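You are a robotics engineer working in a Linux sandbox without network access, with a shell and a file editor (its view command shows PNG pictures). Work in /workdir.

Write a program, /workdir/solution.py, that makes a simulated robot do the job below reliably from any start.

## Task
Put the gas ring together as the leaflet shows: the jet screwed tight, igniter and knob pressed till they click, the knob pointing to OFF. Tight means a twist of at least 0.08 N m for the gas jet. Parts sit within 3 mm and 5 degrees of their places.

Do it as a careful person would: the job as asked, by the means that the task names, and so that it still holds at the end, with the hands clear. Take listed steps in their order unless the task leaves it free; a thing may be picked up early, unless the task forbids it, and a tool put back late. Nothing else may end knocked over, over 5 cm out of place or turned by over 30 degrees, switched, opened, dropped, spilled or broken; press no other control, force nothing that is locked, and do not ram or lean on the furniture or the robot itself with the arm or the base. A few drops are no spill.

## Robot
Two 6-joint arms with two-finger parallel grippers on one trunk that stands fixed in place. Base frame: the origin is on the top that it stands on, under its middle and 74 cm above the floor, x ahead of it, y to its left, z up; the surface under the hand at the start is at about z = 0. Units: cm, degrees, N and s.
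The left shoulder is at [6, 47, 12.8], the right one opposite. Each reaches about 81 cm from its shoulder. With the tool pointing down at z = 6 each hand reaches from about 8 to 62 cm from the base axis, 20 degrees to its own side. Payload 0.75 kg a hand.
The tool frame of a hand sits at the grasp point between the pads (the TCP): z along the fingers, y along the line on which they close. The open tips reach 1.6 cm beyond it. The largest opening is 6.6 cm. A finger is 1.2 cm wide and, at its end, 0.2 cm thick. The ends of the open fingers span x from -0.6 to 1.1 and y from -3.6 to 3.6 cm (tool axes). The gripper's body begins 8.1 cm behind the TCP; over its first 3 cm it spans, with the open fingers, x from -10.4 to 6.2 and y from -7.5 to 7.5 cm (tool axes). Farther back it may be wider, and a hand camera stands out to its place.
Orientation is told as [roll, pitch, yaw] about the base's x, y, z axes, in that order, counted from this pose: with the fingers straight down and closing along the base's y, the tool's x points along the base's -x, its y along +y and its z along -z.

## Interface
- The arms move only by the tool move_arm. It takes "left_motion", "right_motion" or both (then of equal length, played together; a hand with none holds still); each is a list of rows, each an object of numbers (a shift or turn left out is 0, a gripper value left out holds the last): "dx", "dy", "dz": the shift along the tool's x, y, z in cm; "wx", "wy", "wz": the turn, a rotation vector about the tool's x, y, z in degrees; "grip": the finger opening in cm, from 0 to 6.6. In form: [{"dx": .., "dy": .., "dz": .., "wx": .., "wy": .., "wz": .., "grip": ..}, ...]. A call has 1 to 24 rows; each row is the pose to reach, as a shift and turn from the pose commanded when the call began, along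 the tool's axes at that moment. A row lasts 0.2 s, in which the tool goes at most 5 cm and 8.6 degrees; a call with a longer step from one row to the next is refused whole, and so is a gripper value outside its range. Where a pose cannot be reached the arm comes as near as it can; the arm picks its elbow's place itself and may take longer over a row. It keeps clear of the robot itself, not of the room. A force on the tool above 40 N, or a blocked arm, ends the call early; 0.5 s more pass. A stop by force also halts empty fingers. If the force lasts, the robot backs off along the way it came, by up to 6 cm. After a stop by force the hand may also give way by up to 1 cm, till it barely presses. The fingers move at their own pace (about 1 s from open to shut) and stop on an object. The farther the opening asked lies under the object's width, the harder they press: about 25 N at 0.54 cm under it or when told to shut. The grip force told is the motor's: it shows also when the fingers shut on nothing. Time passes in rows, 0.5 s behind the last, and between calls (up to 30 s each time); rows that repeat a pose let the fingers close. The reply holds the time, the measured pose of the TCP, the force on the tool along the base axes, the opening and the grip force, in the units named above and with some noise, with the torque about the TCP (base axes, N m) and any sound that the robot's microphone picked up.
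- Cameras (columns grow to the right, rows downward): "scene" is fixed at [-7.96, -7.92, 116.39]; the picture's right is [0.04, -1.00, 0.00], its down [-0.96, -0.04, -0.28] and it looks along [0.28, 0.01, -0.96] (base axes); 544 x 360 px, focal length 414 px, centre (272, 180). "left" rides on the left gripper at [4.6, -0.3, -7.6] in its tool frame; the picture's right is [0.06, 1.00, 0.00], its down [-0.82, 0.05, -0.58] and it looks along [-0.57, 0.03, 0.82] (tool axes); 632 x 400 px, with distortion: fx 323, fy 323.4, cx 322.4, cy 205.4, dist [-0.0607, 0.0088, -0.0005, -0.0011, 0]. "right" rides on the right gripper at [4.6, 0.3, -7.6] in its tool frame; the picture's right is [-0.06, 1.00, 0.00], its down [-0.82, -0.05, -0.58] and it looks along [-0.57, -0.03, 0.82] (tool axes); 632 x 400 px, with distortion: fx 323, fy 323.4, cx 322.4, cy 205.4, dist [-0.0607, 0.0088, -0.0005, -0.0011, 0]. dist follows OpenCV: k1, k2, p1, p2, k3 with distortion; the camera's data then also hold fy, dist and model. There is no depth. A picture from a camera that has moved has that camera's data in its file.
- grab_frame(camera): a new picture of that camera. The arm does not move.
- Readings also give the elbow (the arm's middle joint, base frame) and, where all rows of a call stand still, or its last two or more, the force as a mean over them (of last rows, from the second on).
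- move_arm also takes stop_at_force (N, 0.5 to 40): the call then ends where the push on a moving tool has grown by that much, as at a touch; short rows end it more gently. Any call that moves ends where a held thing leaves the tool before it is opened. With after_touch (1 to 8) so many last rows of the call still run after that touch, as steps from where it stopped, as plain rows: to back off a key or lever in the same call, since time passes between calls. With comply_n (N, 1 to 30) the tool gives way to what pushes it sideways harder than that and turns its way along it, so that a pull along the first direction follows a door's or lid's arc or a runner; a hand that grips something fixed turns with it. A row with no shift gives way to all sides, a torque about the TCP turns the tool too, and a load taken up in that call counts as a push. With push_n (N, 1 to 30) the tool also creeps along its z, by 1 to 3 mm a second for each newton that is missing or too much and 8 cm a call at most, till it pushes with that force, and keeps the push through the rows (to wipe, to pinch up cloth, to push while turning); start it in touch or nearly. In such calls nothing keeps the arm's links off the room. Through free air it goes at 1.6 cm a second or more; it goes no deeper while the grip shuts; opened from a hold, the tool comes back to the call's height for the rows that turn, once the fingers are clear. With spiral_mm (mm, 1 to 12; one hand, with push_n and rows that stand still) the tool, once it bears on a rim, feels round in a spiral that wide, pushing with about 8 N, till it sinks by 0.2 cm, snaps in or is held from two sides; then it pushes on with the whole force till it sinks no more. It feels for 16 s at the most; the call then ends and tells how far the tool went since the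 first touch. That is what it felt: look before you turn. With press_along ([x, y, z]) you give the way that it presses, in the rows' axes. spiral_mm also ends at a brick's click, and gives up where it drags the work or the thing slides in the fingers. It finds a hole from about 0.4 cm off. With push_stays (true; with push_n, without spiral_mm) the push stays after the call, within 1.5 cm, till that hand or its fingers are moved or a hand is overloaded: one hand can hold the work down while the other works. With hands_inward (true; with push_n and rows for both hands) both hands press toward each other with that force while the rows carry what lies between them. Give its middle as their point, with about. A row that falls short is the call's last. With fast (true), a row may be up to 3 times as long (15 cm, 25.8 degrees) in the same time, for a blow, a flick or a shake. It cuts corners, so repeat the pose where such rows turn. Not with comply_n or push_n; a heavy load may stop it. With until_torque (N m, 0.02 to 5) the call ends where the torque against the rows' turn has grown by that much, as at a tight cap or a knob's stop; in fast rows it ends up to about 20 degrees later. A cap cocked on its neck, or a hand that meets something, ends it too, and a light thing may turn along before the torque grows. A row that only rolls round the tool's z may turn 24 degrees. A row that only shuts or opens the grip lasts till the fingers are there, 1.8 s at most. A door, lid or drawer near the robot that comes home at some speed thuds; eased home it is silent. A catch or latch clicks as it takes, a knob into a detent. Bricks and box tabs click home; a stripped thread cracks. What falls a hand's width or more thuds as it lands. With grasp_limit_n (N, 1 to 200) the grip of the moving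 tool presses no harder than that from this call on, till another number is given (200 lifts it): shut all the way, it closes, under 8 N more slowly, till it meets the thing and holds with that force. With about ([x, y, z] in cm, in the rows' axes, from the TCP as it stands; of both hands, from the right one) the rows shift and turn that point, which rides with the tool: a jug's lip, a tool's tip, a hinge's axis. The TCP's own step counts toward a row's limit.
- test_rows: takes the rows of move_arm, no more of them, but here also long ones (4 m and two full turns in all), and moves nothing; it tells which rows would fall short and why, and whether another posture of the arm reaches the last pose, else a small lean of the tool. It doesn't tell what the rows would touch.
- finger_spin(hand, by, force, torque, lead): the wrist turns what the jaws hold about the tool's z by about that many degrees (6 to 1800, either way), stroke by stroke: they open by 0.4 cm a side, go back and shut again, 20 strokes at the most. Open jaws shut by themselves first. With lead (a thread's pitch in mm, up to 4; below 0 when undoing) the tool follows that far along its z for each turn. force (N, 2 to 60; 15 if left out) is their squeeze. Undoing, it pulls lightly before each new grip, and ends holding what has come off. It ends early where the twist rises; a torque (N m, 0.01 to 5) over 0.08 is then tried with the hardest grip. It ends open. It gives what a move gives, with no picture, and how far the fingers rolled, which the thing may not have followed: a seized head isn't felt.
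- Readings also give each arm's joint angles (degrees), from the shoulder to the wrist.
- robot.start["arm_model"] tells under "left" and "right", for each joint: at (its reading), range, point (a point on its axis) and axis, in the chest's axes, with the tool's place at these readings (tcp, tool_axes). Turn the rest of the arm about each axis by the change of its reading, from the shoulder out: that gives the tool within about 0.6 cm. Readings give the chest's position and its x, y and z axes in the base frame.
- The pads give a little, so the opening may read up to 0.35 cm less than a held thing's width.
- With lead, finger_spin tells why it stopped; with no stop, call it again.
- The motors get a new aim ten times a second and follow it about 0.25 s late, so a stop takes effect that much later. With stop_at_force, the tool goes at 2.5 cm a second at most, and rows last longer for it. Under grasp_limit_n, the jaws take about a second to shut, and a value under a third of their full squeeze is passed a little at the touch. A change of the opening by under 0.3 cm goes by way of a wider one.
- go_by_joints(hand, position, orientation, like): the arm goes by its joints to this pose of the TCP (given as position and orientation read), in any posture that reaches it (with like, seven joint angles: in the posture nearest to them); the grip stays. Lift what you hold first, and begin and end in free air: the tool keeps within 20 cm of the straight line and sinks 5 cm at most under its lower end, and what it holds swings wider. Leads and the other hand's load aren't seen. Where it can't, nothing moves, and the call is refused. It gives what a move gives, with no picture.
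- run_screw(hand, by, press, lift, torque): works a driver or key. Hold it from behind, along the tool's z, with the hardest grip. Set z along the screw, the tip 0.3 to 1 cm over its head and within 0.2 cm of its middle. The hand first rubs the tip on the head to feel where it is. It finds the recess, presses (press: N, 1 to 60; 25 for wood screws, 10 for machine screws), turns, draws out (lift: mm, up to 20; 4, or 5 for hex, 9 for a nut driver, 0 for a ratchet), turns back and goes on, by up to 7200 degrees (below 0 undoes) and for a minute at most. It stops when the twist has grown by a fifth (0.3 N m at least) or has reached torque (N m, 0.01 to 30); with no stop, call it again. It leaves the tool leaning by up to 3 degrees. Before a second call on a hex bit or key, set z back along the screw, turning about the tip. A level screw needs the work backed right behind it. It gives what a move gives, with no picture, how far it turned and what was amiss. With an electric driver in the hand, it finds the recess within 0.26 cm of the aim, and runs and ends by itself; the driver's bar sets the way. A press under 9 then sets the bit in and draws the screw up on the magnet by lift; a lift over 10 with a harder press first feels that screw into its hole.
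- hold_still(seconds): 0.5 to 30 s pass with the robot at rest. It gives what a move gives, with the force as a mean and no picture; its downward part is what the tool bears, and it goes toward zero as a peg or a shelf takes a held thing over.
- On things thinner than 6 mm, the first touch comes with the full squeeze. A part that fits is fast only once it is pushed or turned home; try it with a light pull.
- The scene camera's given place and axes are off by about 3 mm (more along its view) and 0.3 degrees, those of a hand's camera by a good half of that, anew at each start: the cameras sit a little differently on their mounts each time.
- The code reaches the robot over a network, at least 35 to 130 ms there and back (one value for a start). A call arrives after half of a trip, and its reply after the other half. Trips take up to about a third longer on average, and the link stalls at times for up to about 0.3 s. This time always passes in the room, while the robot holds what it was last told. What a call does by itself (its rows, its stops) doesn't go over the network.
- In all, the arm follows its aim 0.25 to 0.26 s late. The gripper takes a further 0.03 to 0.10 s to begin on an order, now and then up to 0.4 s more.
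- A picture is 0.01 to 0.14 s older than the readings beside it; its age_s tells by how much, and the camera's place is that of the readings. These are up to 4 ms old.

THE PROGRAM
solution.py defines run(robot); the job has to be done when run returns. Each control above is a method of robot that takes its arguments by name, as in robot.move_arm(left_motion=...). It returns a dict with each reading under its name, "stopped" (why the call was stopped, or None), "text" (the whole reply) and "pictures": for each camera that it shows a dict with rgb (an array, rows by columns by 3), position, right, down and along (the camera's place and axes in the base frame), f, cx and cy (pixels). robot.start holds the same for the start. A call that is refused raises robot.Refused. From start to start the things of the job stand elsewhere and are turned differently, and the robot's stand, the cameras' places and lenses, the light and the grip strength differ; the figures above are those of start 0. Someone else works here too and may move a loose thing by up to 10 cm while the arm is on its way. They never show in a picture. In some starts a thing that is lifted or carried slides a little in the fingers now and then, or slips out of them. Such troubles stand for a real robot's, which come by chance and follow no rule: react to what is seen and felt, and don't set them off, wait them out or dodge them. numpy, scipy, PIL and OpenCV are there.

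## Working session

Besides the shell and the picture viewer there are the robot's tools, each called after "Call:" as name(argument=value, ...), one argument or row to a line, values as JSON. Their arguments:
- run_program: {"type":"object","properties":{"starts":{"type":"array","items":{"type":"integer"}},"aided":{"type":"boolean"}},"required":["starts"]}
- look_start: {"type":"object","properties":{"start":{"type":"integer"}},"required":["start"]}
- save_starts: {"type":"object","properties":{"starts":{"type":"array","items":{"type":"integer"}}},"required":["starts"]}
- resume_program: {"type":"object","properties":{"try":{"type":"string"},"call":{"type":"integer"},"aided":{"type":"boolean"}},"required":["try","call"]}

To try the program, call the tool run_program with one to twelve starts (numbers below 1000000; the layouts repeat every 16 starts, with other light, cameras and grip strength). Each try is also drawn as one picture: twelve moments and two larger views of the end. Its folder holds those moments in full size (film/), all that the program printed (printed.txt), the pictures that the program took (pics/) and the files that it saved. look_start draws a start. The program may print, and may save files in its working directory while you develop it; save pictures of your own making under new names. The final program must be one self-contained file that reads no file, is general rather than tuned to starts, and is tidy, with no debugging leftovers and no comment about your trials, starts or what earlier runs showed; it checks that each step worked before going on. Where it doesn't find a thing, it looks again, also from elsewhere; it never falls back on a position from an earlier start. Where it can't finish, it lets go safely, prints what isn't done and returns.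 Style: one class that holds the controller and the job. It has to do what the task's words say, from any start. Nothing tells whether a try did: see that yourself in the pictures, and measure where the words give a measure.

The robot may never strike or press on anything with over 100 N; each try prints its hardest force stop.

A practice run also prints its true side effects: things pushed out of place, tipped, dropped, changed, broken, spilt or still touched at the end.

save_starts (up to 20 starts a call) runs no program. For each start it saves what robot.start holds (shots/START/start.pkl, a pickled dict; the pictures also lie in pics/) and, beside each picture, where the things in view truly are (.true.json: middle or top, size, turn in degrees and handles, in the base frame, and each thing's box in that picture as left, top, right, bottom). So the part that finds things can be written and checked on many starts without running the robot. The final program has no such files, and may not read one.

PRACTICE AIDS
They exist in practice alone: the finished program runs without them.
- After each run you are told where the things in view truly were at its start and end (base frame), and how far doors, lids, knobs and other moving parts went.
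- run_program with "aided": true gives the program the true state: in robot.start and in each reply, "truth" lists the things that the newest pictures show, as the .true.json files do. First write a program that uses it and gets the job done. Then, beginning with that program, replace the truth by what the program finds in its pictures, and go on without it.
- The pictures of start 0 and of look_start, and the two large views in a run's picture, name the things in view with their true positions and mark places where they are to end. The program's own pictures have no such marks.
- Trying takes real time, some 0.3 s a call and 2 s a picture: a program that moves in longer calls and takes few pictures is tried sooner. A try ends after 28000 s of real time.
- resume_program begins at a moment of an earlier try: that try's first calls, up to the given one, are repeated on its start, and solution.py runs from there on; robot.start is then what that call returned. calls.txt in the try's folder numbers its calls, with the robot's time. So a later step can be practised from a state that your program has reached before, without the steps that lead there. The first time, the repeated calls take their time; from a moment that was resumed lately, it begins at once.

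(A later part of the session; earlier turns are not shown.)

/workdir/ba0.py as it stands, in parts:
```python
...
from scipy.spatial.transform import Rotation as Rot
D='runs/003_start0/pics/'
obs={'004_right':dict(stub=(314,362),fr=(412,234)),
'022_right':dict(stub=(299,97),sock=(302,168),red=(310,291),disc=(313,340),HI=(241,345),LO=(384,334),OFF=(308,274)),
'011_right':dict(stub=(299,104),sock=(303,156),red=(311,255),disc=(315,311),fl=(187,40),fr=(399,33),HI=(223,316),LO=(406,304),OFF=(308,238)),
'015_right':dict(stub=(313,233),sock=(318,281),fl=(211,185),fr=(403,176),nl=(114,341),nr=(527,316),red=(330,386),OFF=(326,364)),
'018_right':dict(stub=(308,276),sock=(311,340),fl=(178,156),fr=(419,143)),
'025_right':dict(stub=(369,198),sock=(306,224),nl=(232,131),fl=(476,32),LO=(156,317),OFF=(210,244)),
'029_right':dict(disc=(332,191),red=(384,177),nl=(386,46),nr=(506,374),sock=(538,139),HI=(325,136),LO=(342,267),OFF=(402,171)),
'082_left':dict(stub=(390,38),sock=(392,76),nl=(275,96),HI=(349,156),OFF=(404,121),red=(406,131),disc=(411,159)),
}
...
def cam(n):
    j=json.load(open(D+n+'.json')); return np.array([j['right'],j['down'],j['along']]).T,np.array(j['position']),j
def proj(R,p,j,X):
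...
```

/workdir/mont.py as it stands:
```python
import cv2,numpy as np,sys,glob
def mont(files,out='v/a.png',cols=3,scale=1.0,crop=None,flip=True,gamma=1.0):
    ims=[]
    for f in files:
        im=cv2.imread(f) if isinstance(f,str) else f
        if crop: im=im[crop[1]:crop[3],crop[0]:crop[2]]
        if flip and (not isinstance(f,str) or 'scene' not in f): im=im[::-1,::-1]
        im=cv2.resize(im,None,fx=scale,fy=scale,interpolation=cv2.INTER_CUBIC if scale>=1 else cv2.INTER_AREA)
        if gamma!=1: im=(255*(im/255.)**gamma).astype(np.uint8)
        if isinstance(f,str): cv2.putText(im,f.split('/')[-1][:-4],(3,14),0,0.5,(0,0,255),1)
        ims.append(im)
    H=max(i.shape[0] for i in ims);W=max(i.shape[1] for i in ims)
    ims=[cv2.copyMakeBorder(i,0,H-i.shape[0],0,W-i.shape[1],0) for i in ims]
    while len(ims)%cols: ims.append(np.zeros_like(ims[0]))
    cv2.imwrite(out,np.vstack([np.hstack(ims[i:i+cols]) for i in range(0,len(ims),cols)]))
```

View /workdir/v/a.png

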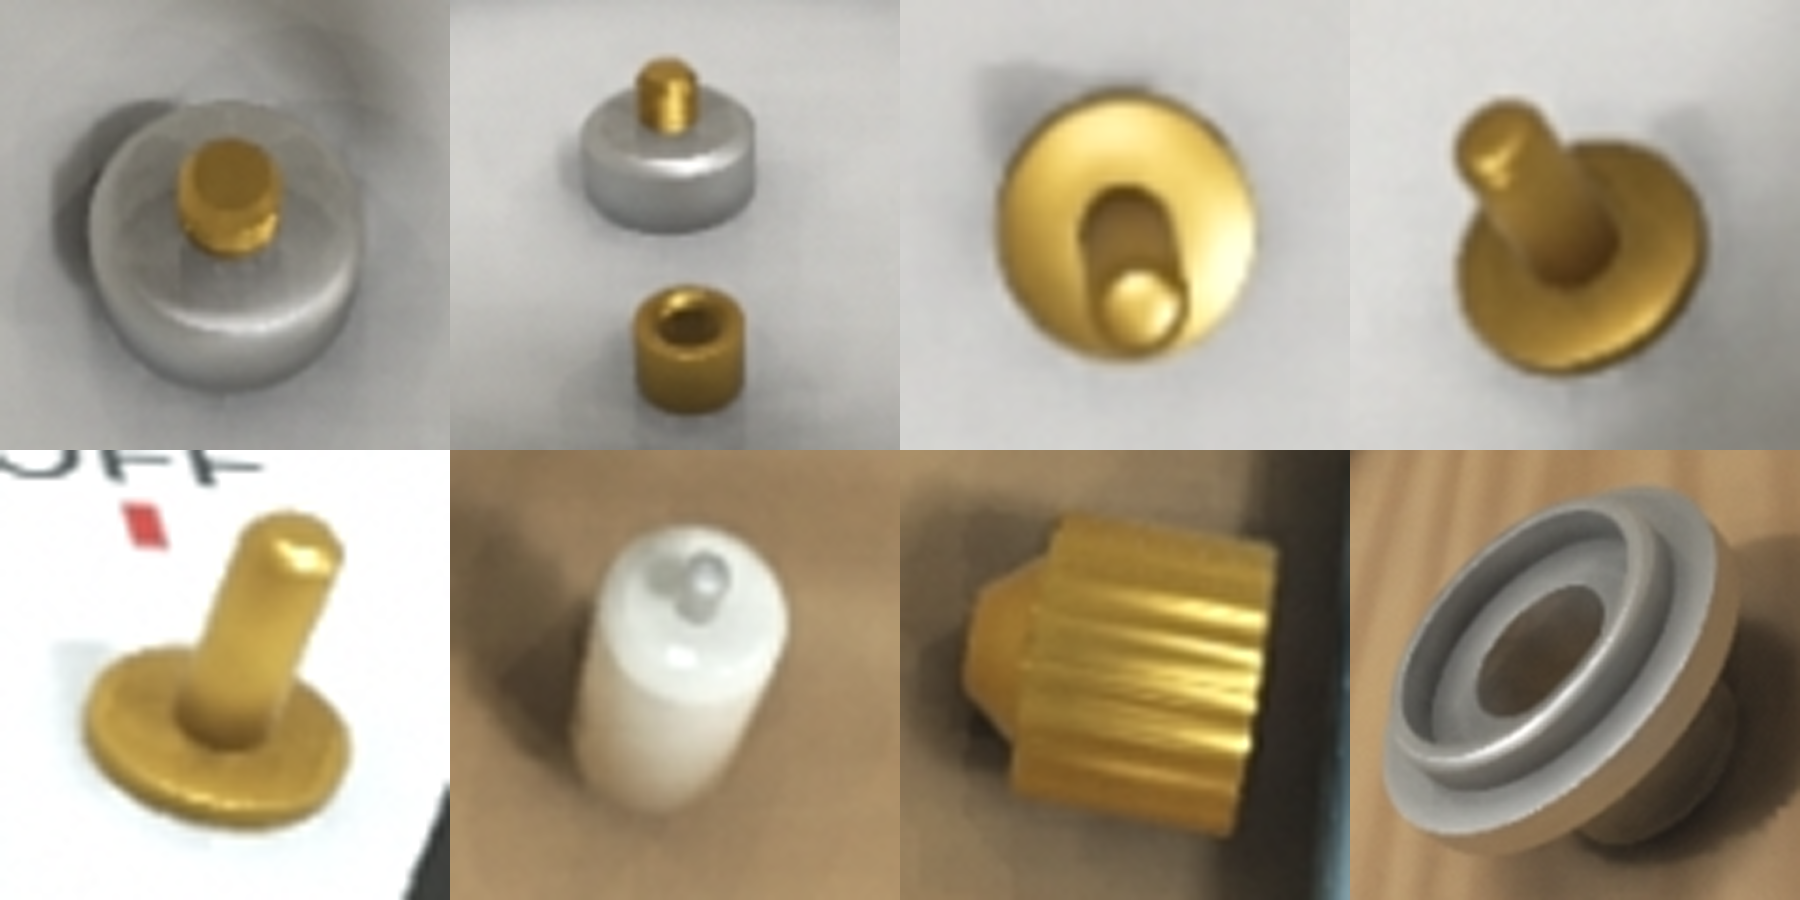

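```bash
cd /workdir; mkdir -p src; cat > src/a_geom.py <<'E'
import itertools
import re
from types import SimpleNamespace as Record

import cv2
import numpy as np
from scipy.optimize import least_squares
from scipy.spatial.transform import Rotation

# ---------------------------------------------------------------- poses (4 x 4, cm)

EX, EY, EZ = np.eye(3)
TOOL_DOWN = np.diag([-1.0, 1.0, -1.0])


def unit(v):
    v = np.asarray(v, float)
    return v / np.maximum(np.linalg.norm(v, axis=-1, keepdims=True), 1e-12)


def pose(position=(0, 0, 0), axes=None):
    T = np.eye(4)
    T[:3, 3] = position
    if axes is not None:
        T[:3, :3] = axes
    return T


def rotation(vector):
    """Matrix of a rotation vector given in degrees."""
    return cv2.Rodrigues(np.radians(np.asarray(vector, float)))[0]


def rotation_vector(R):
    return Rotation.from_matrix(R[:3, :3]).as_rotvec(degrees=True)


def turned(axis, degrees):
    return pose(axes=rotation(np.asarray(axis) * degrees))


def inverse(T):
    return pose(-T[:3, :3].T @ T[:3, 3], T[:3, :3].T)


def apply(T, points):
    return np.asarray(points, float) @ T[:3, :3].T + T[:3, 3]


def shifted(T, shift):
    return pose(T[:3, 3] + shift, T[:3, :3])


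def nudged(T, step):
    """T shifted by step[:3] and turned about its own origin by step[3:], both along the outer axes."""
    return pose(T[:3, 3] + step[:3], rotation(step[3:]) @ T[:3, :3])


def difference(A, B):
    """The step that nudges B onto A."""
    return np.r_[A[:3, 3] - B[:3, 3], rotation_vector(A[:3, :3] @ B[:3, :3].T)]


def swing(a, b):
    """Smallest rotation that takes the direction a to b."""
    cross = np.cross(unit(a), unit(b))
    if np.linalg.norm(cross) < 1e-9:
        return np.eye(3) if np.dot(a, b) > 0 else rotation(180 * EX)
    return rotation(unit(cross) * angle_between(a, b))


def angle_between(a, b):
    return float(np.degrees(np.arccos(np.clip(unit(a) @ unit(b), -1, 1))))


def wrap(degrees, period=360):
    return (degrees + period / 2) % period - period / 2


def heading(v):
    return float(np.degrees(np.arctan2(v[1], v[0])))


def tool_axes(roll_pitch_yaw):
    return Rotation.from_euler("xyz", roll_pitch_yaw, degrees=True).as_matrix() @ TOOL_DOWN


# ---------------------------------------------------------------- cameras


def make_view(picture):
    """A picture with its lens and its pose T (x right, y down, z along the view)."""
    axes = np.array([picture["right"], picture["down"], picture["along"]], float).T
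    u, _, vt = np.linalg.svd(axes)
    lens = np.array([[picture["f"], 0, picture["cx"]], [0, picture.get("fy", picture["f"]), picture["cy"]], [0, 0, 1.0]])
    rgb = np.asarray(picture["rgb"])[..., :3].astype(np.float32)
    return Record(T=pose(picture["position"], u @ vt), lens=lens, rgb=rgb, free=np.ones(rgb.shape[:2], np.float32),
                  dist=np.array(picture.get("dist", np.zeros(5)), float))


def to_pixels(view, points):
    """Pixels of points given in the camera's frame; points far outside the view are sent off the picture."""
    z = np.maximum(points[..., 2], 1e-3)
    x, y = points[..., 0] / z, points[..., 1] / z
    k1, k2, p1, p2, k3 = view.dist
    r2 = np.minimum(x * x + y * y, 3.0)
    radial = 1 + r2 * (k1 + r2 * (k2 + r2 * k3))
    x, y = x * radial + 2 * p1 * x * y + p2 * (r2 + 2 * x * x), y * radial + p1 * (r2 + 2 * y * y) + 2 * p2 * x * y
    uv = np.stack([view.lens[0, 0] * x + view.lens[0, 2], view.lens[1, 1] * y + view.lens[1, 2]], -1)
    return np.where(((points[..., 2] > 0.5) & (r2 < 3.0))[..., None], uv, -1e4)


def project(view, points):
    return to_pixels(view, apply(inverse(view.T), points))


def camera_rays(view, pixels):
    flat = cv2.undistortPoints(np.asarray(pixels, float).reshape(-1, 1, 2), view.lens, view.dist)[:, 0]
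    return unit(np.c_[flat, np.ones(len(flat))])


def on_level(view, pixels, z):
    """Where the rays through these pixels meet the level z."""
    rays = camera_rays(view, pixels) @ view.T[:3, :3].T
    return view.T[:3, 3] + rays * ((z - view.T[2, 3]) / np.minimum(rays[:, 2], -1e-3))[:, None]


def sample(image, pixels):
    """Bilinear values at pixels (any shape, last axis u, v); zero off the picture."""
    pixels = np.asarray(pixels, np.float32)
    flat = pixels.reshape(-1, 2)
    count = len(flat)
    width = min(max(count, 1), 4096)
    padded = np.zeros((max(-(-count // width), 1) * width, 2), np.float32)
    padded[:count] = flat
    values = cv2.remap(image, padded.reshape(-1, width, 2), None, cv2.INTER_LINEAR)
    return values.reshape(len(padded), -1)[:count].reshape(pixels.shape[:-1] + image.shape[2:])


# ---------------------------------------------------------------- solids


def lathe(colour, profile, at=(0, 0), rims=None):
    """Solid of revolution about a vertical axis; profile runs from the bottom round the outside to the top.
    rims lists the profile's corners that make edges worth matching (all, if left out)."""
    profile = np.array(profile, float)
    rims = [i for i in (range(len(profile)) if rims is None else rims) if profile[i, 0] > 0]
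    return Record(colour=colour, profile=profile, at=np.array([at[0], at[1], 0.0]), rims=rims, faces=None)


def prism(colour, outline, low, high, frame=None, sides=True):
    """Convex outline (counter-clockwise) drawn out from low to high along the z of frame."""
    frame = np.eye(4) if frame is None else frame
    a = np.array(outline, float)
    b = np.roll(a, -1, 0)
    normals = np.vstack([np.c_[unit(np.c_[(b - a)[:, 1], (a - b)[:, 0]]), np.zeros(len(a))], EZ, -EZ])
    offsets = np.r_[np.sum(normals[:-2, :2] * a, 1), high, -low]
    lines = [([*p, z], [*q, z]) for p, q in zip(a, b) for z in (low, high)]
    lines += [([*p, low], [*p, high]) for p in a if sides]
    normals = normals @ frame[:3, :3].T
    return Record(colour=colour, profile=None, faces=(normals, offsets + normals @ frame[:3, 3]),
                  lines=apply(frame, np.array(lines)))


def rectangle(x0, x1, y0, y1):
    return [(x0, y0), (x1, y0), (x1, y1), (x0, y1)]


def cast(solids, origin, rays):
    """Distance to the first surface along each ray, and the number of the solid met (-1 for none)."""
    nearest, which = np.full(len(rays), np.inf), np.full(len(rays), -1)
    with np.errstate(all="ignore"):
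        for number, solid in enumerate(solids):
            if solid.faces is not None:
                normals, offsets = solid.faces
                speed = rays @ normals.T
                t = (offsets - normals @ origin) / speed
                enter, leave = np.where(speed < 0, t, -np.inf).max(1), np.where(speed > 0, t, np.inf).min(1)
                t = np.where((enter < leave) & (enter > 0), enter, np.inf)
            else:
                (r0, z0), (r1, z1) = solid.profile.T, np.roll(solid.profile, -1, 0).T
                z1 = np.where(np.abs(z1 - z0) < 1e-3, z0 + 1e-3, z1)
                slope, o = (r1 - r0) / (z1 - z0), origin - solid.at
                start, growth = r0 + slope * (o[2] - z0), rays[:, 2:] * slope
                a = np.sum(rays[:, :2] ** 2, 1)[:, None] - growth ** 2
                b = (rays[:, :2] @ o[:2])[:, None] - start * growth
                root = np.sqrt(b * b - a * (o[:2] @ o[:2] - start ** 2))
                t = np.stack([(-b - root) / a, (-b + root) / a])
                share = (o[2] + t * rays[:, 2:] - z0) / (z1 - z0)
                t = np.where((share >= 0) & (share <= 1) & (t > 0) & (r0 + r1 > 0), t, np.inf).min((0, 2))
            which = np.where(t < nearest, number, which)
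            nearest = np.minimum(t, nearest)
    return nearest, which


def edge_candidates(solids, eye, spacing):
    """Points and directions along all creases and outlines of the solids, as seen from eye."""
    points, tangents, lines = [], [], []
    for solid in solids:
        if solid.faces is not None:
            lines += list(solid.lines)
            continue
        for r, z in solid.profile[solid.rims]:
            a = np.linspace(0, 2 * np.pi, int(np.clip(2 * np.pi * r / spacing, 12, 90)), endpoint=False)
            points.append(solid.at + np.c_[r * np.cos(a), r * np.sin(a), np.full(len(a), z)])
            tangents.append(np.c_[-np.sin(a), np.cos(a), np.zeros(len(a))])
        o = eye - solid.at
        for (r0, z0), (r1, z1) in zip(solid.profile, np.roll(solid.profile, -1, 0)):
            if z1 - z0 > 0.25 and r0 + r1 > 0:
                cosine = (r0 + (r1 - r0) / (z1 - z0) * (o[2] - z0)) / max(np.hypot(o[0], o[1]), 1e-6)
                if abs(cosine) < 1:
                    for a in np.arctan2(o[1], o[0]) + np.array([1, -1]) * np.arccos(cosine):
                        way = np.array([np.cos(a), np.sin(a), 0])
                        lines.append((solid.at + r0 * way + z0 * EZ, solid.at + r1 * way + z1 * EZ))
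    for a, b in lines:
        count = int(np.clip(np.linalg.norm(b - a) / spacing, 1, 30))
        points.append(a + np.outer((np.arange(count) + 0.5) / count, b - a))
        tangents.append(np.tile(unit(b - a), (count, 1)))
    return np.vstack(points), np.vstack(tangents)


def visible_edges(solids, view, in_camera, spacing=4.0, hiders=()):
    """Edge points of a thing (pose in_camera) that the view shows, with the picture's normal at each and the
    colours on its two sides ("" for background). hiders are (solids, pose in the camera) of things in the way."""
    back = inverse(in_camera)
    eye = back[:3, 3]
    pixel = max(np.linalg.norm(eye), 6.0) / view.lens[0, 0]
    points, tangents = edge_candidates(solids, eye, spacing * pixel)
    uv = to_pixels(view, apply(in_camera, points))
    along = to_pixels(view, apply(in_camera, points + 0.01 * tangents)) - uv
    keep = (sample(view.free, uv) > 0.99) & (np.linalg.norm(along, axis=1) > 0.002 / pixel)
    points, uv, along = points[keep], uv[keep], unit(along[keep])
    normals = np.c_[along[:, 1], -along[:, 0]]
    if not len(points):
        return Record(points=points, normals=normals, behind=np.array([], str), ahead=np.array([], str), open=np.zeros(0, bool))
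    rays = camera_rays(view, np.vstack([uv + step * normals for step in (-0.15, 0.15, -1.2, 1.2)]))
    depth, which = (v.reshape(4, -1) for v in cast(solids, eye, rays @ back[:3, :3].T))
    distance = np.linalg.norm(points - eye, axis=1)
    keep = depth[:2].min(0) > distance - 0.25 - 4 * pixel
    keep &= np.abs(depth[:2] - distance).min(0) < 0.35 + 4 * pixel
    for other, where in hiders:
        frame = inverse(where)
        for side in rays.reshape(4, -1, 3)[2:]:
            keep &= cast(other, frame[:3, 3], side @ frame[:3, :3].T)[0] > distance
    colours = np.array([solid.colour for solid in solids] + [""])[which[2:]]
    with np.errstate(invalid="ignore"):
        step = ~(np.abs(depth[0] - depth[1]) < 0.3)
    return Record(points=points[keep], normals=normals[keep], behind=colours[0, keep], ahead=colours[1, keep],
                  open=step[keep])
E
cat > dev.py <<'E'
import sys,json,glob,pickle,os,time
for _f in sorted(glob.glob('/workdir/src/[a-d]_*.py')): exec(compile(open(_f).read(),_f,'exec'))
from mont import mont
np.set_printoptions(precision=2,suppress=True,linewidth=170)
def load(path):
    j=json.load(open(path+'.json')); j['rgb']=cv2.imread(path+'.png')[...,::-1]; return make_view(j)
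def overlay(view,items,scale=2,crop=None,gamma=.8,spacing=4):
    im=(255*(view.rgb[...,::-1]/255)**gamma).astype(np.uint8)
    im=cv2.resize(im,None,fx=scale,fy=scale,interpolation=cv2.INTER_CUBIC); alluv=[]
    for solids,T in items:
        C=inverse(view.T)@T
        e=visible_edges(solids,view,C,spacing)
        uv=to_pixels(view,apply(C,e.points)); alluv.append(uv)
        for (u,v),a,b in zip(uv,e.behind,e.ahead):
            cv2.circle(im,(int(((u+.5)*scale-.5)*16),int(((v+.5)*scale-.5)*16)),14,(0,0,255) if a!=b else (0,255,0),-1,cv2.LINE_AA,4)
    if crop:
        uv=np.vstack(alluv)
        if len(uv):
            c=(uv.min(0)+uv.max(0))/2*scale; w=max((uv.max(0)-uv.min(0)).max()*.62*scale,20)
            M=np.array([[crop/2/w,0,crop/2-c[0]*crop/2/w],[0,crop/2/w,crop/2-c[1]*crop/2/w]])
            im=cv2.warpAffine(im,M,(crop,crop),flags=cv2.INTER_AREA)
        else: im=cv2.resize(im,(crop,crop))
    return im
E
cat > t1.py <<'E'
from dev import *
D='runs/003_start0/pics/'
def base(p):
    p=Record(**p)
    rr=[]
    for cx,cy,a0 in ((p.x1-p.rc,11.5-p.rc,0),(p.x0+p.rc,11.5-p.rc,90),(p.x0+p.rc,p.rc-11.5,180),(p.x1-p.rc,p.rc-11.5,270)):
        rr+=[(cx+p.rc*np.cos(np.radians(a0+a)),cy+p.rc*np.sin(np.radians(a0+a))) for a in (0,30,60,90)]
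    S=[lathe('white',[(p.rw,p.zf),(p.rw+1.5,p.zf),(p.rw+1.5,p.top),(p.rw,p.top)],rims=[0,3]),
       lathe('steel',[(0,p.zf),(p.rb,p.zf),(p.rb,p.zb),(0,p.zb)]),
       lathe('brass',[(0,p.zb),(p.rs,p.zb),(p.rs,p.zs-.08),(p.rs-.08,p.zs),(0,p.zs)]),
       lathe('brass',[(p.ri,p.zf),(p.ro,p.zf),(p.ro,p.zo),(p.ri,p.zo)],at=(p.xo,0),rims=[1,2]),
       lathe('brass',[(0,p.top),(p.rd,p.top),(p.rd,p.zd),(p.rk,p.zd),(p.rk,7.4),(p.rk-.1,7.5),(0,7.5)],at=(p.xk,0),rims=[1,2,4,5]),
       prism('red',rectangle(p.m0,p.m1,-p.mw,p.mw),p.top,p.top+.002,sides=False)]
    S+=[lathe('black',[(p.qi,p.top),(p.qo,p.top),(p.qo,p.zq),(p.qi,p.zq)],at=(a*p.q,b*p.q)) for a in(1,-1) for b in(1,-1)]
    S+=[Record(**{**vars(prism('white',rr,0,p.top,sides=False)),'faces':(np.array([[0,0,1.],[0,0,-1]]),np.array([-9.,10]))})]
    return S
P=dict(x0=-15.9,x1=10.1,rc=1.5,top=5.8,rw=6.9,zf=4.2,rb=1.05,zb=5.1,rs=.3,zs=5.83,ri=.35,ro=.6,zo=5.05,xo=-3.8,rd=.85,zd=5.95,rk=.3,xk=-12.85,m0=-10.7,m1=-10.1,mw=.12,qi=.55,qo=.9,zq=6.2,q=8.33)
if __name__=='__main__':
    d=pickle.load(open('ba0.pkl','rb')); ims=[]
    import dev
    for n in ('015_right','022_right','025_right','082_left'):
        v=load(D+n); v.T=nudged(v.T,np.r_[d[n][3:],np.degrees(d[n][:3])])
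        S=base(P); T=pose((37.14,-6,0))
        im=cv2.resize(v.rgb[...,::-1].astype(np.uint8),None,fx=1.5,fy=1.5,interpolation=cv2.INTER_CUBIC)
        pts,_=edge_candidates(S,apply(inverse(T),v.T[:3,3]),.25)
        for u in project(v,apply(T,pts)): cv2.circle(im,tuple(((u+.5)*1.5*16-8).astype(int)),12,(0,0,255),-1,cv2.LINE_AA,4)
        ims.append(im)
    mont(ims,cols=2)
E
python3 t1.py
```

```text
(no output)
```

View /workdir/v/a.png

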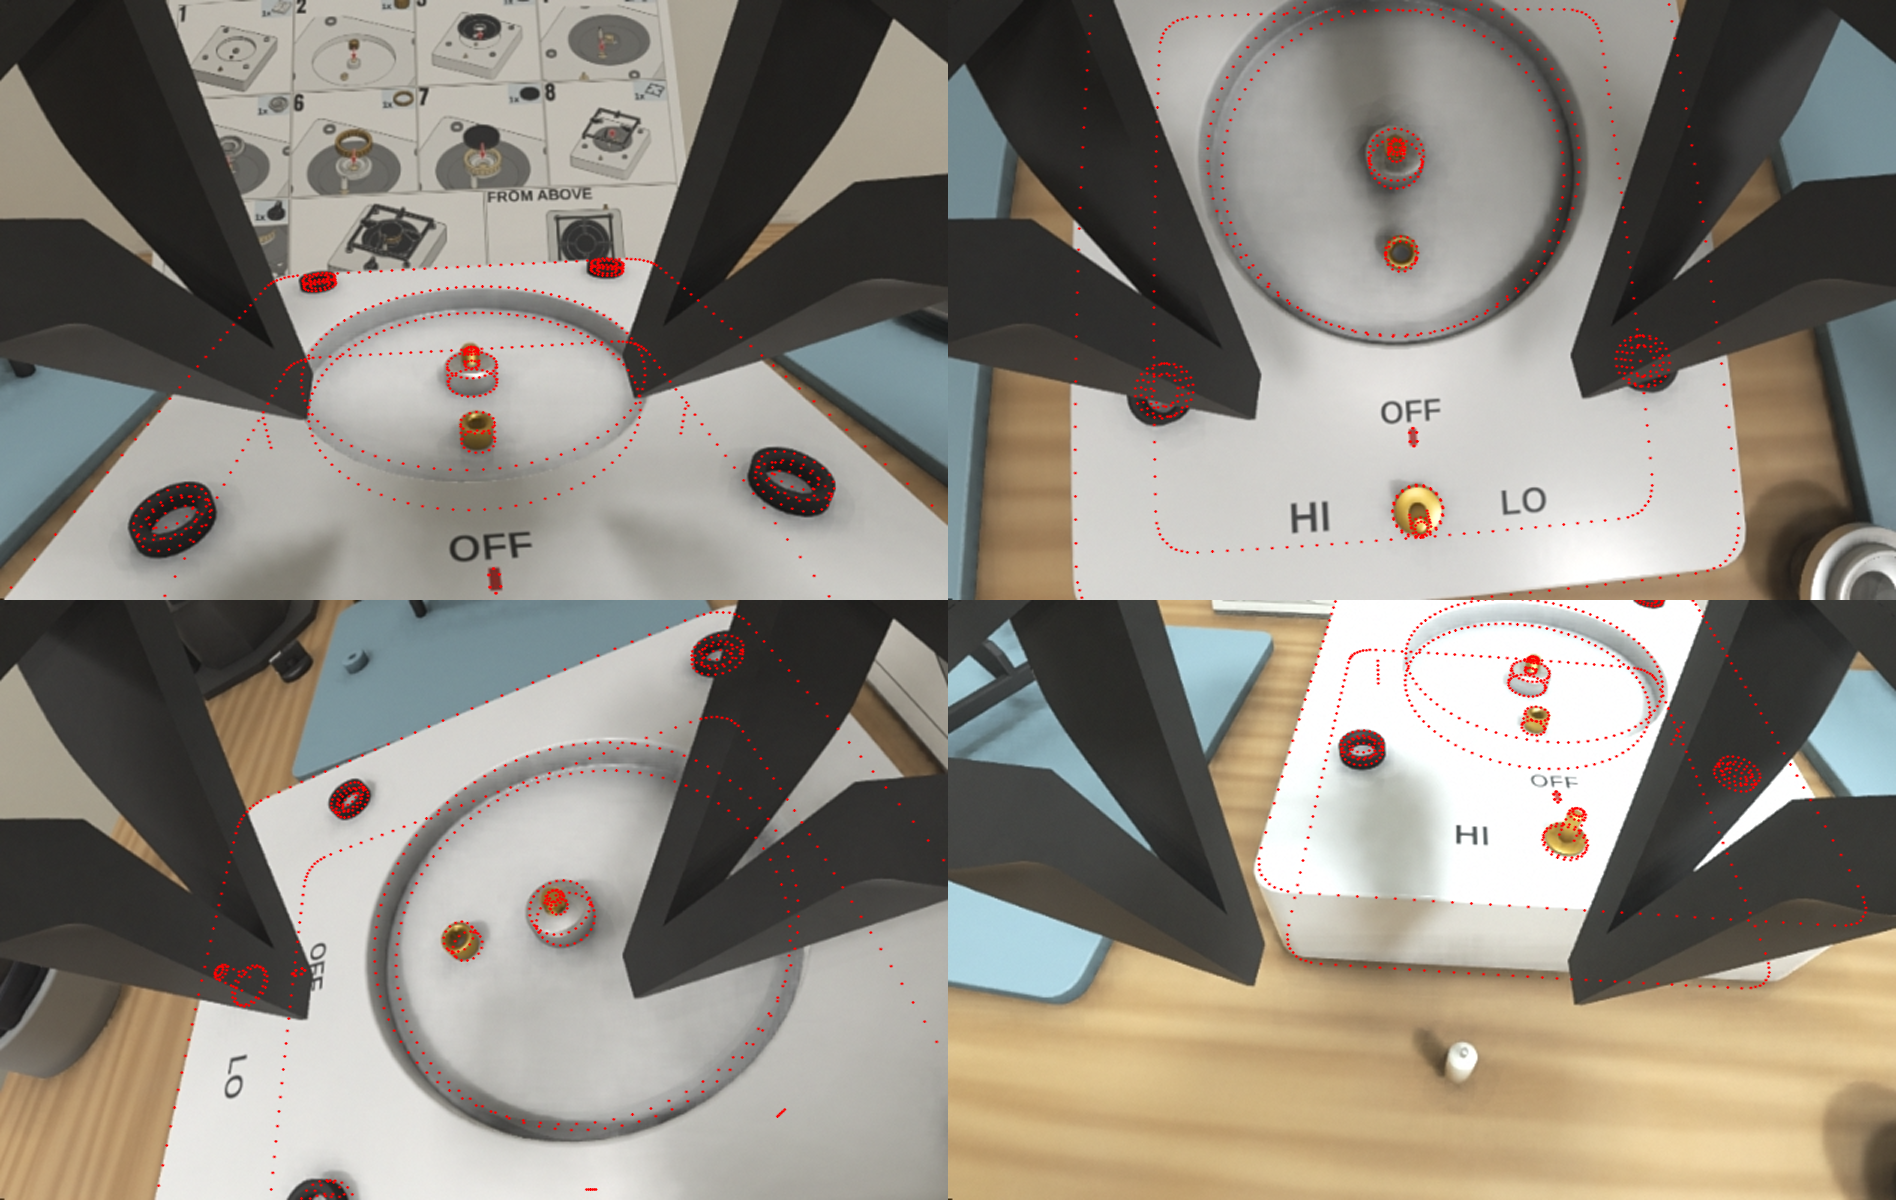

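```bash
cd /workdir; cat > src/b_kin.py <<'E'


# ---------------------------------------------------------------- the arms

HANDS = ("left", "right")
SIDE = {"left": 1.0, "right": -1.0}
UPPER_ARM, FOREARM, HAND_LENGTH = np.array([6.0, 0.0, 30.0]), 30.0, 19.97
JOINT_LOW = np.array([-175.0, -104, 2, -175, -105, -175])
JOINT_HIGH = np.array([175.0, 70, 178, 175, 126, 175])


def shoulder(hand):
    return np.array([6.0, 47.0 * SIDE[hand], 12.8])


def arm_frames(hand, q):
    """Frames of the upper arm, the forearm, the rolled forearm, the wrist and the tool at the six joint angles q."""
    s = -SIDE[hand]
    upper = pose(shoulder(hand)) @ turned(EZ, s * q[0]) @ turned(EY, q[1])
    fore = upper @ pose(UPPER_ARM) @ turned(EY, q[2])
    rolled = fore @ pose(FOREARM * EZ) @ turned(EZ, s * q[3])
    wrist = rolled @ turned(EY, q[4])
    return upper, fore, rolled, wrist, wrist @ turned(EZ, s * q[5]) @ pose(HAND_LENGTH * EZ)


def forward(hand, q):
    return arm_frames(hand, q)[-1]


def joints_for(hand, T):
    """Joint angles (elbow up, wrist not flipped) for a tool pose, or None beyond the arm's length."""
    s = -SIDE[hand]
    w = T[:3, 3] - HAND_LENGTH * T[:3, 2] - shoulder(hand)
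    upper, span = np.linalg.norm(UPPER_ARM), np.linalg.norm(w)
    if not 2 < span < upper + FOREARM - 0.05:
        return None
    crank = np.degrees(np.arctan2(UPPER_ARM[0], UPPER_ARM[2]))
    at_shoulder = np.degrees(np.arccos((span ** 2 + upper ** 2 - FOREARM ** 2) / (2 * span * upper)))
    bend = np.degrees(np.arccos((span ** 2 - upper ** 2 - FOREARM ** 2) / (2 * upper * FOREARM)))
    q1, q2, q3 = heading(w), heading([w[2], np.hypot(w[0], w[1])]) - at_shoulder - crank, bend + crank
    M = (rotation(q1 * EZ) @ rotation((q2 + q3) * EY)).T @ T[:3, :3]
    q5 = np.degrees(np.arccos(np.clip(M[2, 2], -1, 1)))
    return np.array([s * q1, q2, q3, s * heading(M[:2, 2]), q5, s * heading([-M[2, 0], M[2, 1]])])
E
cat > lib1.py <<'E'
import sys; sys.path.insert(0,'/workdir')
from dev import *
KEYS=('dx','dy','dz','wx','wy','wz')
class B:
    def __init__(s,robot):
        s.r=robot; s.last=robot.start; s.data=[]; s.cmd={}; s.f=open('log.txt','w'); s.n=0
        for h in HANDS: s.cmd[h]=s.T(h)
    def log(s,*a): print(*a,file=s.f,flush=True)
    def T(s,h): return pose(s.last[h+'_position'],tool_axes(s.last[h+'_orientation']))
    def q(s,h): return np.delete(s.last[h+'_joint angles'],2)
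    def byj(s,h,p,o):
        s.last=s.r.go_by_joints(hand=h,position=list(map(float,p)),orientation=list(map(float,o))); s.cmd[h]=pose(p,tool_axes(o)); s.rec(h)
    def rec(s,h,**k):
        s.data.append(dict(h=h,cmd=s.cmd[h].copy(),T=s.T(h),q=s.q(h),last={a:b for a,b in s.last.items() if a!='pictures'},**k))
        extra=[l for l in s.last['text'].split('\n') if not l.startswith(('left','right_','right j','chest','time'))]
        l=s.last
        s.log(h,l['time_s'],'cmd',s.cmd[h][:3,3],'err',difference(s.T(h),s.cmd[h]),'F',l[h+'_contact_force'],'w',l[h+'_width'],l[h+'_grip_force'],extra or '')
    def rowsto(s,h,targets,step=4.,ang=8.,grip=None):
        C=s.cmd[h]; rows=[]; prev=C
        for T in targets:
            d=difference(T,prev); n=int(max(1,np.ceil(np.linalg.norm(d[:3])/step),np.ceil(np.linalg.norm(d[3:])/ang)))
            for i in range(1,n+1):
                L=inverse(C)@nudged(prev,d*i/n); r=dict(zip(KEYS,map(float,np.r_[L[:3,3],rotation_vector(L)])))
                if grip is not None: r['grip']=float(grip)
                rows.append(r)
            prev=T
        return rows
    def go(s,h,*targets,grip=None,step=4.,ang=8.,**k):
        rows=s.rowsto(h,targets,step,ang,grip)
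        if len(rows)>24:
            r=rows[23]; mid=s.cmd[h]@pose([r[a] for a in KEYS[:3]],rotation([r[a] for a in KEYS[3:]]))
            s.go(h,mid,grip=grip,step=step*1.01,ang=ang*1.01); return s.go(h,targets[-1],grip=grip,step=step,ang=ang,**k)
        s.last=s.r.move_arm(**{h+'_motion':rows},**k)
        s.cmd[h]=targets[-1] if not s.last['stopped'] else s.T(h)
        s.rec(h); return s.last
    def grip(s,h,g,**k):
        s.last=s.r.move_arm(**{h+'_motion':[{'grip':float(g)}]},**k); s.rec(h)
    def pic(s,c,tag=''):
        r=s.r.grab_frame(camera=c); p=r['pictures'][c]
        s.data.append(dict(pic=p,cam=c,tag=tag,truth=r.get('truth'),last={a:b for a,b in s.last.items() if a!='pictures'},cmd={h:s.cmd[h].copy() for h in HANDS}))
        return p
    def save(s): pickle.dump(s.data,open('data.pkl','wb'))
def TT(p,o=(0,0,0)): return pose(p,tool_axes(o))
def okq(h,T,m=5):
    q=joints_for(h,T); return q is not None and np.all(q>JOINT_LOW+m) and np.all(q<JOINT_HIGH-m) and q[2]>25 and q[4]>25 and abs(q[3])<80
E
cat > solution.py <<'E'
import sys; sys.path.insert(0,'/workdir')
from lib1 import *
def run(robot):
    b=B(robot); rng=np.random.default_rng(1)
    base=np.array([t for t in robot.start['truth'] if t['name']=='gas ring base'][0]['centre'])
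    park={'left':[30,36,27],'right':[30,-36,27]}
    for h in HANDS: b.byj(h,park[h],[0,0,0])
    for h in HANDS:
        b.go(h,TT([38,25*SIDE[h],38],[0,-45,0]))
        for g in (6.6,5,3.5,2,1,0,3.5,6.6):
            b.grip(h,g); b.pic(h,'finger')
        b.go(h,TT(park[h]))
        n=0
        while n<26:
            p=base+[rng.uniform(-12,6),rng.uniform(-6,16)*SIDE[h],rng.uniform(11,22)]
            yaw=rng.uniform(-130,130) if n%2 else rng.uniform(-60,60)
            R=rotation(EZ*yaw)@rotation(EY*rng.uniform(-10,30))@TOOL_DOWN
            T=pose(p,R)
            cam=T@np.array([4.6,0,-7.6,1]); ax=R@np.array([-.57,0,.82]); to=base+[0,0,2]-cam[:3]
            if angle_between(ax,to)>22 or not okq(h,T): continue
            d=difference(T,b.cmd[h])
            if not all(okq(h,nudged(b.cmd[h],d*f),2) for f in np.linspace(0,1,8)) or np.linalg.norm(d[3:])>150: continue
            b.go(h,T); b.pic(h,'base'); n+=1
        b.go(h,TT(b.cmd[h][:3,3]+[0,0,3]))
        b.go(h,TT(base+[-2,10*SIDE[h],14]))
        T0=b.cmd[h]
        for ax in range(3):
            for k in [1,2,3,4,5,6,5,4,3,2,1,0,-1,-2,-1,0]:
                b.go(h,shifted(T0,np.eye(3)[ax]*.2*k)); b.data[-1]['tag']='fric'
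        b.go(h,TT(park[h]))
    b.save()
E
python3 - <<'E'
from dev import *
d=pickle.load(open('shots/0/start.pkl','rb'))
for h in HANDS:
    q=np.array(np.delete(d['arm_model'][h]['at'],2)); T=pose(d[h+'_position'],tool_axes(d[h+'_orientation']))
    print(difference(forward(h,q),T), joints_for(h,T)-q, joints_for(h,forward(h,[10,20,70,-30,60,100])))
E
```

```text
[ 0.03 -0.06 -0.01  0.02  0.   -0.1 ] [-0.02 -0.18  0.23  0.01 -0.08  0.08] [ 10.  20.  70. -30.  60. 100.]
[ 0.02  0.03 -0.01 -0.03  0.02  0.04] [-0.01 -0.1   0.12  0.   -0.05  0.03] [ 10.  20.  70. -30.  60. 100.]
```

Call:
run_program(
  starts=[0,12,2],
  aided=true,
)

```text
start 0: the program ran to its end; ended at 222 s after 244 calls; force stops 0; side effects: none; picture: runs/004_start0/film.png
truly, at the start (base frame, cm): gas ring base middle [35.0, -6.0, 3.8], turned -90.0 degrees; drip bowl middle [45.4, -42.7, 1.9], turned -170.0 degrees; burner body middle [17.5, -25.4, 1.7], turned -56.0 degrees; flame crown middle [22.4, -43.5, 1.7], turned -23.0 degrees; burner cover middle [25.0, -54.6, 0.9], turned -160.0 degrees; pan support middle [41.1, 32.6, 2.9], turned 155.0 degrees; gas jet middle [23.1, 39.9, 0.8], turned 174.0 degrees; control knob middle [15.4, 32.8, 1.2], turned 121.0 degrees; blue board middle [34.4, 25.1, 1.0], turned -95.0 degrees; blue board middle [33.6, -38.7, 0.5], turned -84.0 degrees; leaflet middle [61.6, -3.4, 13.3], turned -92.0 degrees
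truly, at the end (base frame, cm): gas ring base middle [35.0, -6.0, 3.8], turned -90.0 degrees; drip bowl middle [45.4, -42.7, 1.9], turned -170.0 degrees; burner body middle [17.5, -25.4, 1.7], turned -56.0 degrees; flame crown middle [22.4, -43.5, 1.7], turned -23.0 degrees; burner cover middle [25.0, -54.6, 0.9], turned -160.0 degrees; pan support middle [41.1, 32.6, 2.9], turned 155.0 degrees; gas jet middle [23.1, 39.9, 0.8], turned 174.0 degrees; igniter middle [16.8, -2.4, 1.7], turned 172.0 degrees; control knob middle [15.4, 32.8, 1.2], turned 121.0 degrees; leaflet middle [61.6, -3.4, 13.3], turned -92.0 degrees; blue board middle [34.4, 25.1, 1.0], turned -95.0 degrees; blue board middle [33.6, -38.7, 0.5], turned -84.0 degrees

start 12: the program ran to its end; ended at 251 s after 244 calls; force stops 0; side effects: none; picture: runs/004_start12/film.png
truly, at the start (base frame, cm): gas ring base middle [35.0, -1.0, 3.8], turned -90.0 degrees; drip bowl middle [39.6, -23.1, 1.9], turned -172.0 degrees; burner body middle [17.8, -29.0, 1.7], turned 60.0 degrees; flame crown middle [13.8, -14.2, 0.7], turned 19.0 degrees; burner cover middle [17.8, -38.3, 0.7], turned 21.0 degrees; pan support middle [36.0, 27.5, 3.4], turned 177.0 degrees; gas jet middle [17.8, 14.0, 0.9], turned -107.0 degrees; control knob middle [25.0, 47.9, 1.2], turned -119.0 degrees; blue board middle [36.5, -29.6, 0.5], turned -81.0 degrees; blue board middle [33.8, 31.1, 1.0], turned -94.0 degrees; leaflet middle [61.5, -0.6, 13.3], turned -91.0 degrees
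truly, at the end (base frame, cm): gas ring base middle [35.0, -1.0, 3.8], turned -90.0 degrees; drip bowl middle [39.6, -23.1, 1.9], turned -172.0 degrees; burner body middle [17.8, -29.0, 1.7], turned 60.0 degrees; flame crown middle [13.8, -14.2, 0.7], turned 19.0 degrees; burner cover middle [17.8, -38.3, 0.7], turned 21.0 degrees; pan support middle [36.0, 27.5, 3.4], turned 177.0 degrees; gas jet middle [17.8, 14.0, 0.9], turned -107.0 degrees; igniter middle [15.2, 2.3, 1.7], turned -2.0 degrees; control knob middle [25.0, 47.9, 1.2], turned -119.0 degrees; blue board middle [36.5, -29.6, 0.5], turned -81.0 degrees; blue board middle [33.8, 31.1, 1.0], turned -94.0 degrees

start 2: the program ran to its end; ended at 226 s after 244 calls; force stops 0; side effects: none; picture: runs/004_start2/film.png
truly, at the start (base frame, cm): gas ring base middle [35.0, 4.0, 3.8], turned -90.0 degrees; drip bowl middle [48.7, -36.3, 1.9], turned 149.0 degrees; burner body middle [28.7, -31.5, 2.7], turned -65.0 degrees; flame crown middle [19.1, -21.1, 1.3], turned 148.0 degrees; burner cover middle [22.0, -40.8, 0.7], turned -102.0 degrees; pan support middle [34.4, 39.1, 3.4], turned 126.0 degrees; gas jet middle [15.7, 24.0, 0.9], turned -134.0 degrees; igniter middle [30.8, 19.3, 1.7], turned -6.0 degrees; control knob middle [17.4, 13.1, 1.2], turned 66.0 degrees; blue board middle [37.1, -28.2, 0.5], turned -72.0 degrees; leaflet middle [60.5, 4.0, 13.3], turned -90.0 degrees; blue board middle [33.9, 34.4, 1.0], turned -106.0 degrees
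truly, at the end (base frame, cm): gas ring base middle [35.0, 4.0, 3.8], turned -90.0 degrees; drip bowl middle [48.7, -36.3, 1.9], turned 149.0 degrees; burner body middle [28.7, -31.5, 2.7], turned -65.0 degrees; flame crown middle [19.1, -21.1, 1.3], turned 148.0 degrees; burner cover middle [22.0, -40.8, 0.7], turned -102.0 degrees; pan support middle [34.4, 39.1, 3.4], turned 126.0 degrees; gas jet middle [15.7, 24.0, 0.9], turned -134.0 degrees; igniter middle [30.8, 19.3, 1.7], turned -6.0 degrees; control knob middle [17.4, 13.1, 1.2], turned 66.0 degrees; blue board middle [33.9, 34.4, 1.0], turned -106.0 degrees; blue board middle [37.1, -28.2, 0.5], turned -72.0 degrees
```

```bash
cd /workdir; python3 - <<'E'
from dev import *
D=pickle.load(open('runs/004_start0/data.pkl','rb'))
F=[d for d in D if d.get('tag')=='finger']
print([ (d['last'][d['cam']+'_width']) for d in F])
mont([np.ascontiguousarray(F[i]['pic']['rgb'][...,::-1]) for i in (0,2,5,8,10,13)],cols=3,flip=False,gamma=.6)
for h in HANDS[:1]:
  for d in D:
    if d.get('tag')=='fric' and d['h']==h:
        qc=joints_for(h,d['cmd']); print(d['cmd'][:3,3],d['T'][:3,3]-d['cmd'][:3,3],joints_for(h,d['T'])-qc, d['last'][h+'_contact_force'])
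E
```

```text
[6.58, 4.99, 3.52, 2.02, 0.99, 0.0, 3.53, 6.59, 6.59, 4.99, 3.47, 1.99, 0.99, 0.02, 3.51, 6.59]
[33.2  4.  17.8] [ 7.24  8.62 -2.67] [  -7.63    0.29    5.86  -12.61    1.47 -114.26] [1.7, -3.0, 0.1]
[33.4  4.  17.8] [ 6.87  8.47 -2.66] [  -7.17   -0.04    6.4   -12.6     1.28 -114.  ] [-1.0, 1.0, -1.5]
[33.6  4.  17.8] [ 6.65  8.34 -2.55] [  -6.89   -0.37    6.73  -12.54    1.02 -113.76] [-1.4, 1.2, -1.0]
[33.8  4.  17.8] [ 6.41  8.19 -2.33] [  -6.53   -0.73    6.91  -12.61    0.92 -113.5 ] [-2.0, 1.4, -1.4]
[34.   4.  17.8] [ 6.07  8.03 -2.27] [  -6.12   -1.08    7.38  -12.56    0.71 -113.11] [-0.7, 2.4, -0.7]
[34.2  4.  17.8] [ 5.87  7.82 -1.99] [  -5.76   -1.36    7.3   -12.6     0.67 -112.79] [-2.8, 4.1, -1.7]
[34.   4.  17.8] [ 6.07  7.77 -1.96] [  -5.91   -0.91    6.48  -12.59    1.07 -112.87] [-1.2, 1.8, 0.1]
[33.8  4.  17.8] [ 6.27  7.78 -1.98] [  -6.11   -0.64    6.04  -12.6     1.21 -113.15] [1.3, -2.2, 1.4]
[33.6  4.  17.8] [ 6.55  8.02 -2.15] [  -6.56   -0.26    5.75  -12.55    1.54 -113.44] [1.8, -2.9, 1.4]
[33.4  4.  17.8] [ 6.83  8.16 -2.22] [  -6.94   -0.03    5.48  -12.51    1.62 -113.77] [2.6, -3.4, 0.9]
[33.2  4.  17.8] [ 7.11  8.4  -2.51] [  -7.37    0.24    5.61  -12.54    1.53 -114.16] [4.4, -4.1, 0.8]
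[33.   4.  17.8] [ 7.3   8.49 -2.74] [  -7.63    0.53    5.57  -12.52    1.47 -114.41] [4.4, -4.0, 1.1]
[32.8  4.  17.8] [ 7.6   8.72 -2.63] [  -8.1     0.63    5.2   -12.49    1.79 -114.78] [4.5, -5.1, 1.3]
[32.6  4.  17.8] [ 7.81  8.86 -2.68] [  -8.39    0.65    5.26  -12.51    1.67 -115.12] [3.3, -4.9, 0.8]
[32.8  4.  17.8] [ 7.65  8.91 -2.67] [  -8.27    0.33    5.79  -12.52    1.45 -114.99] [2.9, -1.9, 0.7]
[33.   4.  17.8] [ 7.41  8.86 -2.62] [  -8.01    0.06    6.14  -12.52    1.38 -114.76] [-0.7, -0.1, -1.6]
[33.   4.2 17.8] [ 7.49  8.55 -2.35] [  -7.86    0.49    4.87  -12.56    1.79 -114.62] [-1.6, 1.2, -1.5]
[33.   4.4 17.8] [ 7.58  8.24 -2.01] [  -7.73    0.99    3.34  -12.58    2.44 -114.65] [-1.8, 2.4, -0.5]
[33.   4.6 17.8] [ 7.72  7.91 -1.72] [  -7.67    1.59    1.74  -12.5     3.03 -114.62] [-2.5, 3.8, -1.5]
[33.   4.8 17.8] [ 7.86  7.71 -1.71] [  -7.67    2.27    0.56  -12.52    3.48 -114.66] [-2.5, 3.3, -1.1]
[33.   5.  17.8] [ 8.12  7.44 -1.77] [  -7.71    3.28   -1.02  -12.56    4.   -114.86] [-3.2, 4.4, -1.9]
[33.   5.2 17.8] [ 8.23  7.18 -1.7 ] [  -7.64    4.03   -2.42  -12.57    4.63 -114.86] [-3.0, 4.3, -1.9]
[33.   5.  17.8] [ 8.24  7.39 -1.71] [  -7.78    3.59   -1.67  -12.57    4.31 -115.  ] [1.1, -0.7, 1.2]
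[33.   4.8 17.8] [ 8.18  7.67 -1.9 ] [  -7.91    3.21   -0.64  -12.57    4.03 -115.06] [1.8, -1.8, 0.9]
[33.   4.6 17.8] [ 8.1   7.99 -2.25] [  -8.05    2.69    0.92  -12.56    3.36 -115.04] [3.1, -2.7, 1.1]
[33.   4.4 17.8] [ 7.91  8.21 -2.67] [  -8.05    2.26    2.48  -12.49    2.7  -114.95] [3.7, -4.5, -0.4]
[33.   4.2 17.8] [ 7.65  8.47 -2.73] [  -7.95    1.42    4.06  -12.56    2.22 -114.78] [4.6, -4.9, 1.5]
[33.   4.  17.8] [ 7.54  8.71 -2.76] [  -7.98    0.62    5.48  -12.6     1.54 -114.76] [3.8, -4.1, 0.8]
[33.   3.8 17.8] [ 7.31  9.02 -2.8 ] [  -8.01   -0.37    7.24  -12.52    0.89 -114.69] [3.7, -4.3, 0.8]
[33.   3.6 17.8] [ 7.15  9.24 -2.79] [  -8.     -1.15    8.55  -12.5     0.39 -114.64] [4.5, -4.5, 0.6]
[33.   3.8 17.8] [ 7.14  9.04 -2.7 ] [  -7.85   -0.76    7.71  -12.55    0.76 -114.52] [-0.2, 0.4, -1.2]
[33.   4.  17.8] [ 7.22  8.75 -2.48] [  -7.73   -0.31    6.48  -12.56    1.16 -114.5 ] [-2.0, 1.7, -2.2]
[33.  4. 18.] [ 7.27  8.67 -2.29] [  -7.75   -0.34    6.15  -12.5     1.27 -114.48] [-2.0, 1.7, -0.8]
[33.   4.  18.2] [ 7.26  8.65 -2.26] [  -7.71   -0.43    6.25  -12.55    1.2  -114.44] [-2.7, 1.7, -1.9]
[33.   4.  18.4] [ 7.29  8.66 -2.25] [  -7.74   -0.46    6.28  -12.57    1.18 -114.56] [-2.4, 2.5, -1.4]
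[33.   4.  18.6] [ 7.26  8.64 -2.21] [  -7.7    -0.53    6.32  -12.57    1.2  -114.62] [-2.3, 2.2, -1.3]
[33.   4.  18.8] [ 7.26  8.65 -2.25] [  -7.71   -0.61    6.54  -12.58    1.06 -114.69] [-2.4, 2.5, -0.4]
[33.  4. 19.] [ 7.23  8.57 -2.15] [  -7.63   -0.68    6.46  -12.57    1.07 -114.75] [-2.0, 2.4, -1.3]
[33.   4.  18.8] [ 7.22  8.57 -1.94] [  -7.62   -0.62    5.95  -12.56    1.52 -114.74] [-2.2, 2.2, -1.2]
[33.   4.  18.6] [ 7.3   8.48 -1.79] [  -7.63   -0.56    5.54  -12.56    1.52 -114.72] [1.7, -2.1, 0.3]
[33.   4.  18.4] [ 7.34  8.45 -1.67] [  -7.64   -0.38    4.99  -12.56    1.88 -114.71] [0.5, -2.4, 1.7]
[33.   4.  18.2] [ 7.32  8.51 -1.8 ] [  -7.65   -0.4     5.29  -12.59    1.71 -114.77] [1.8, -1.9, 0.7]
[33.  4. 18.] [ 7.29  8.54 -1.94] [  -7.63   -0.36    5.5   -12.61    1.6  -114.71] [1.9, -2.5, 0.9]
[33.   4.  17.8] [ 7.35  8.58 -1.9 ] [  -7.74   -0.34    5.37  -12.53    1.63 -114.74] [2.2, -1.6, 0.6]
[33.   4.  17.6] [ 7.37  8.59 -1.88] [  -7.76   -0.28    5.23  -12.52    1.72 -114.69] [2.6, -2.4, 1.2]
[33.   4.  17.4] [ 7.32  8.65 -1.98] [  -7.75   -0.32    5.51  -12.55    1.62 -114.64] [1.6, -3.3, 0.4]
[33.   4.  17.6] [ 7.32  8.66 -2.2 ] [  -7.78   -0.31    5.91  -12.5     1.28 -114.66] [1.9, -2.1, 0.0]
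[33.   4.  17.8] [ 7.23  8.73 -2.35] [  -7.73   -0.4     6.37  -12.55    1.19 -114.63] [-1.9, 2.0, -1.1]
```

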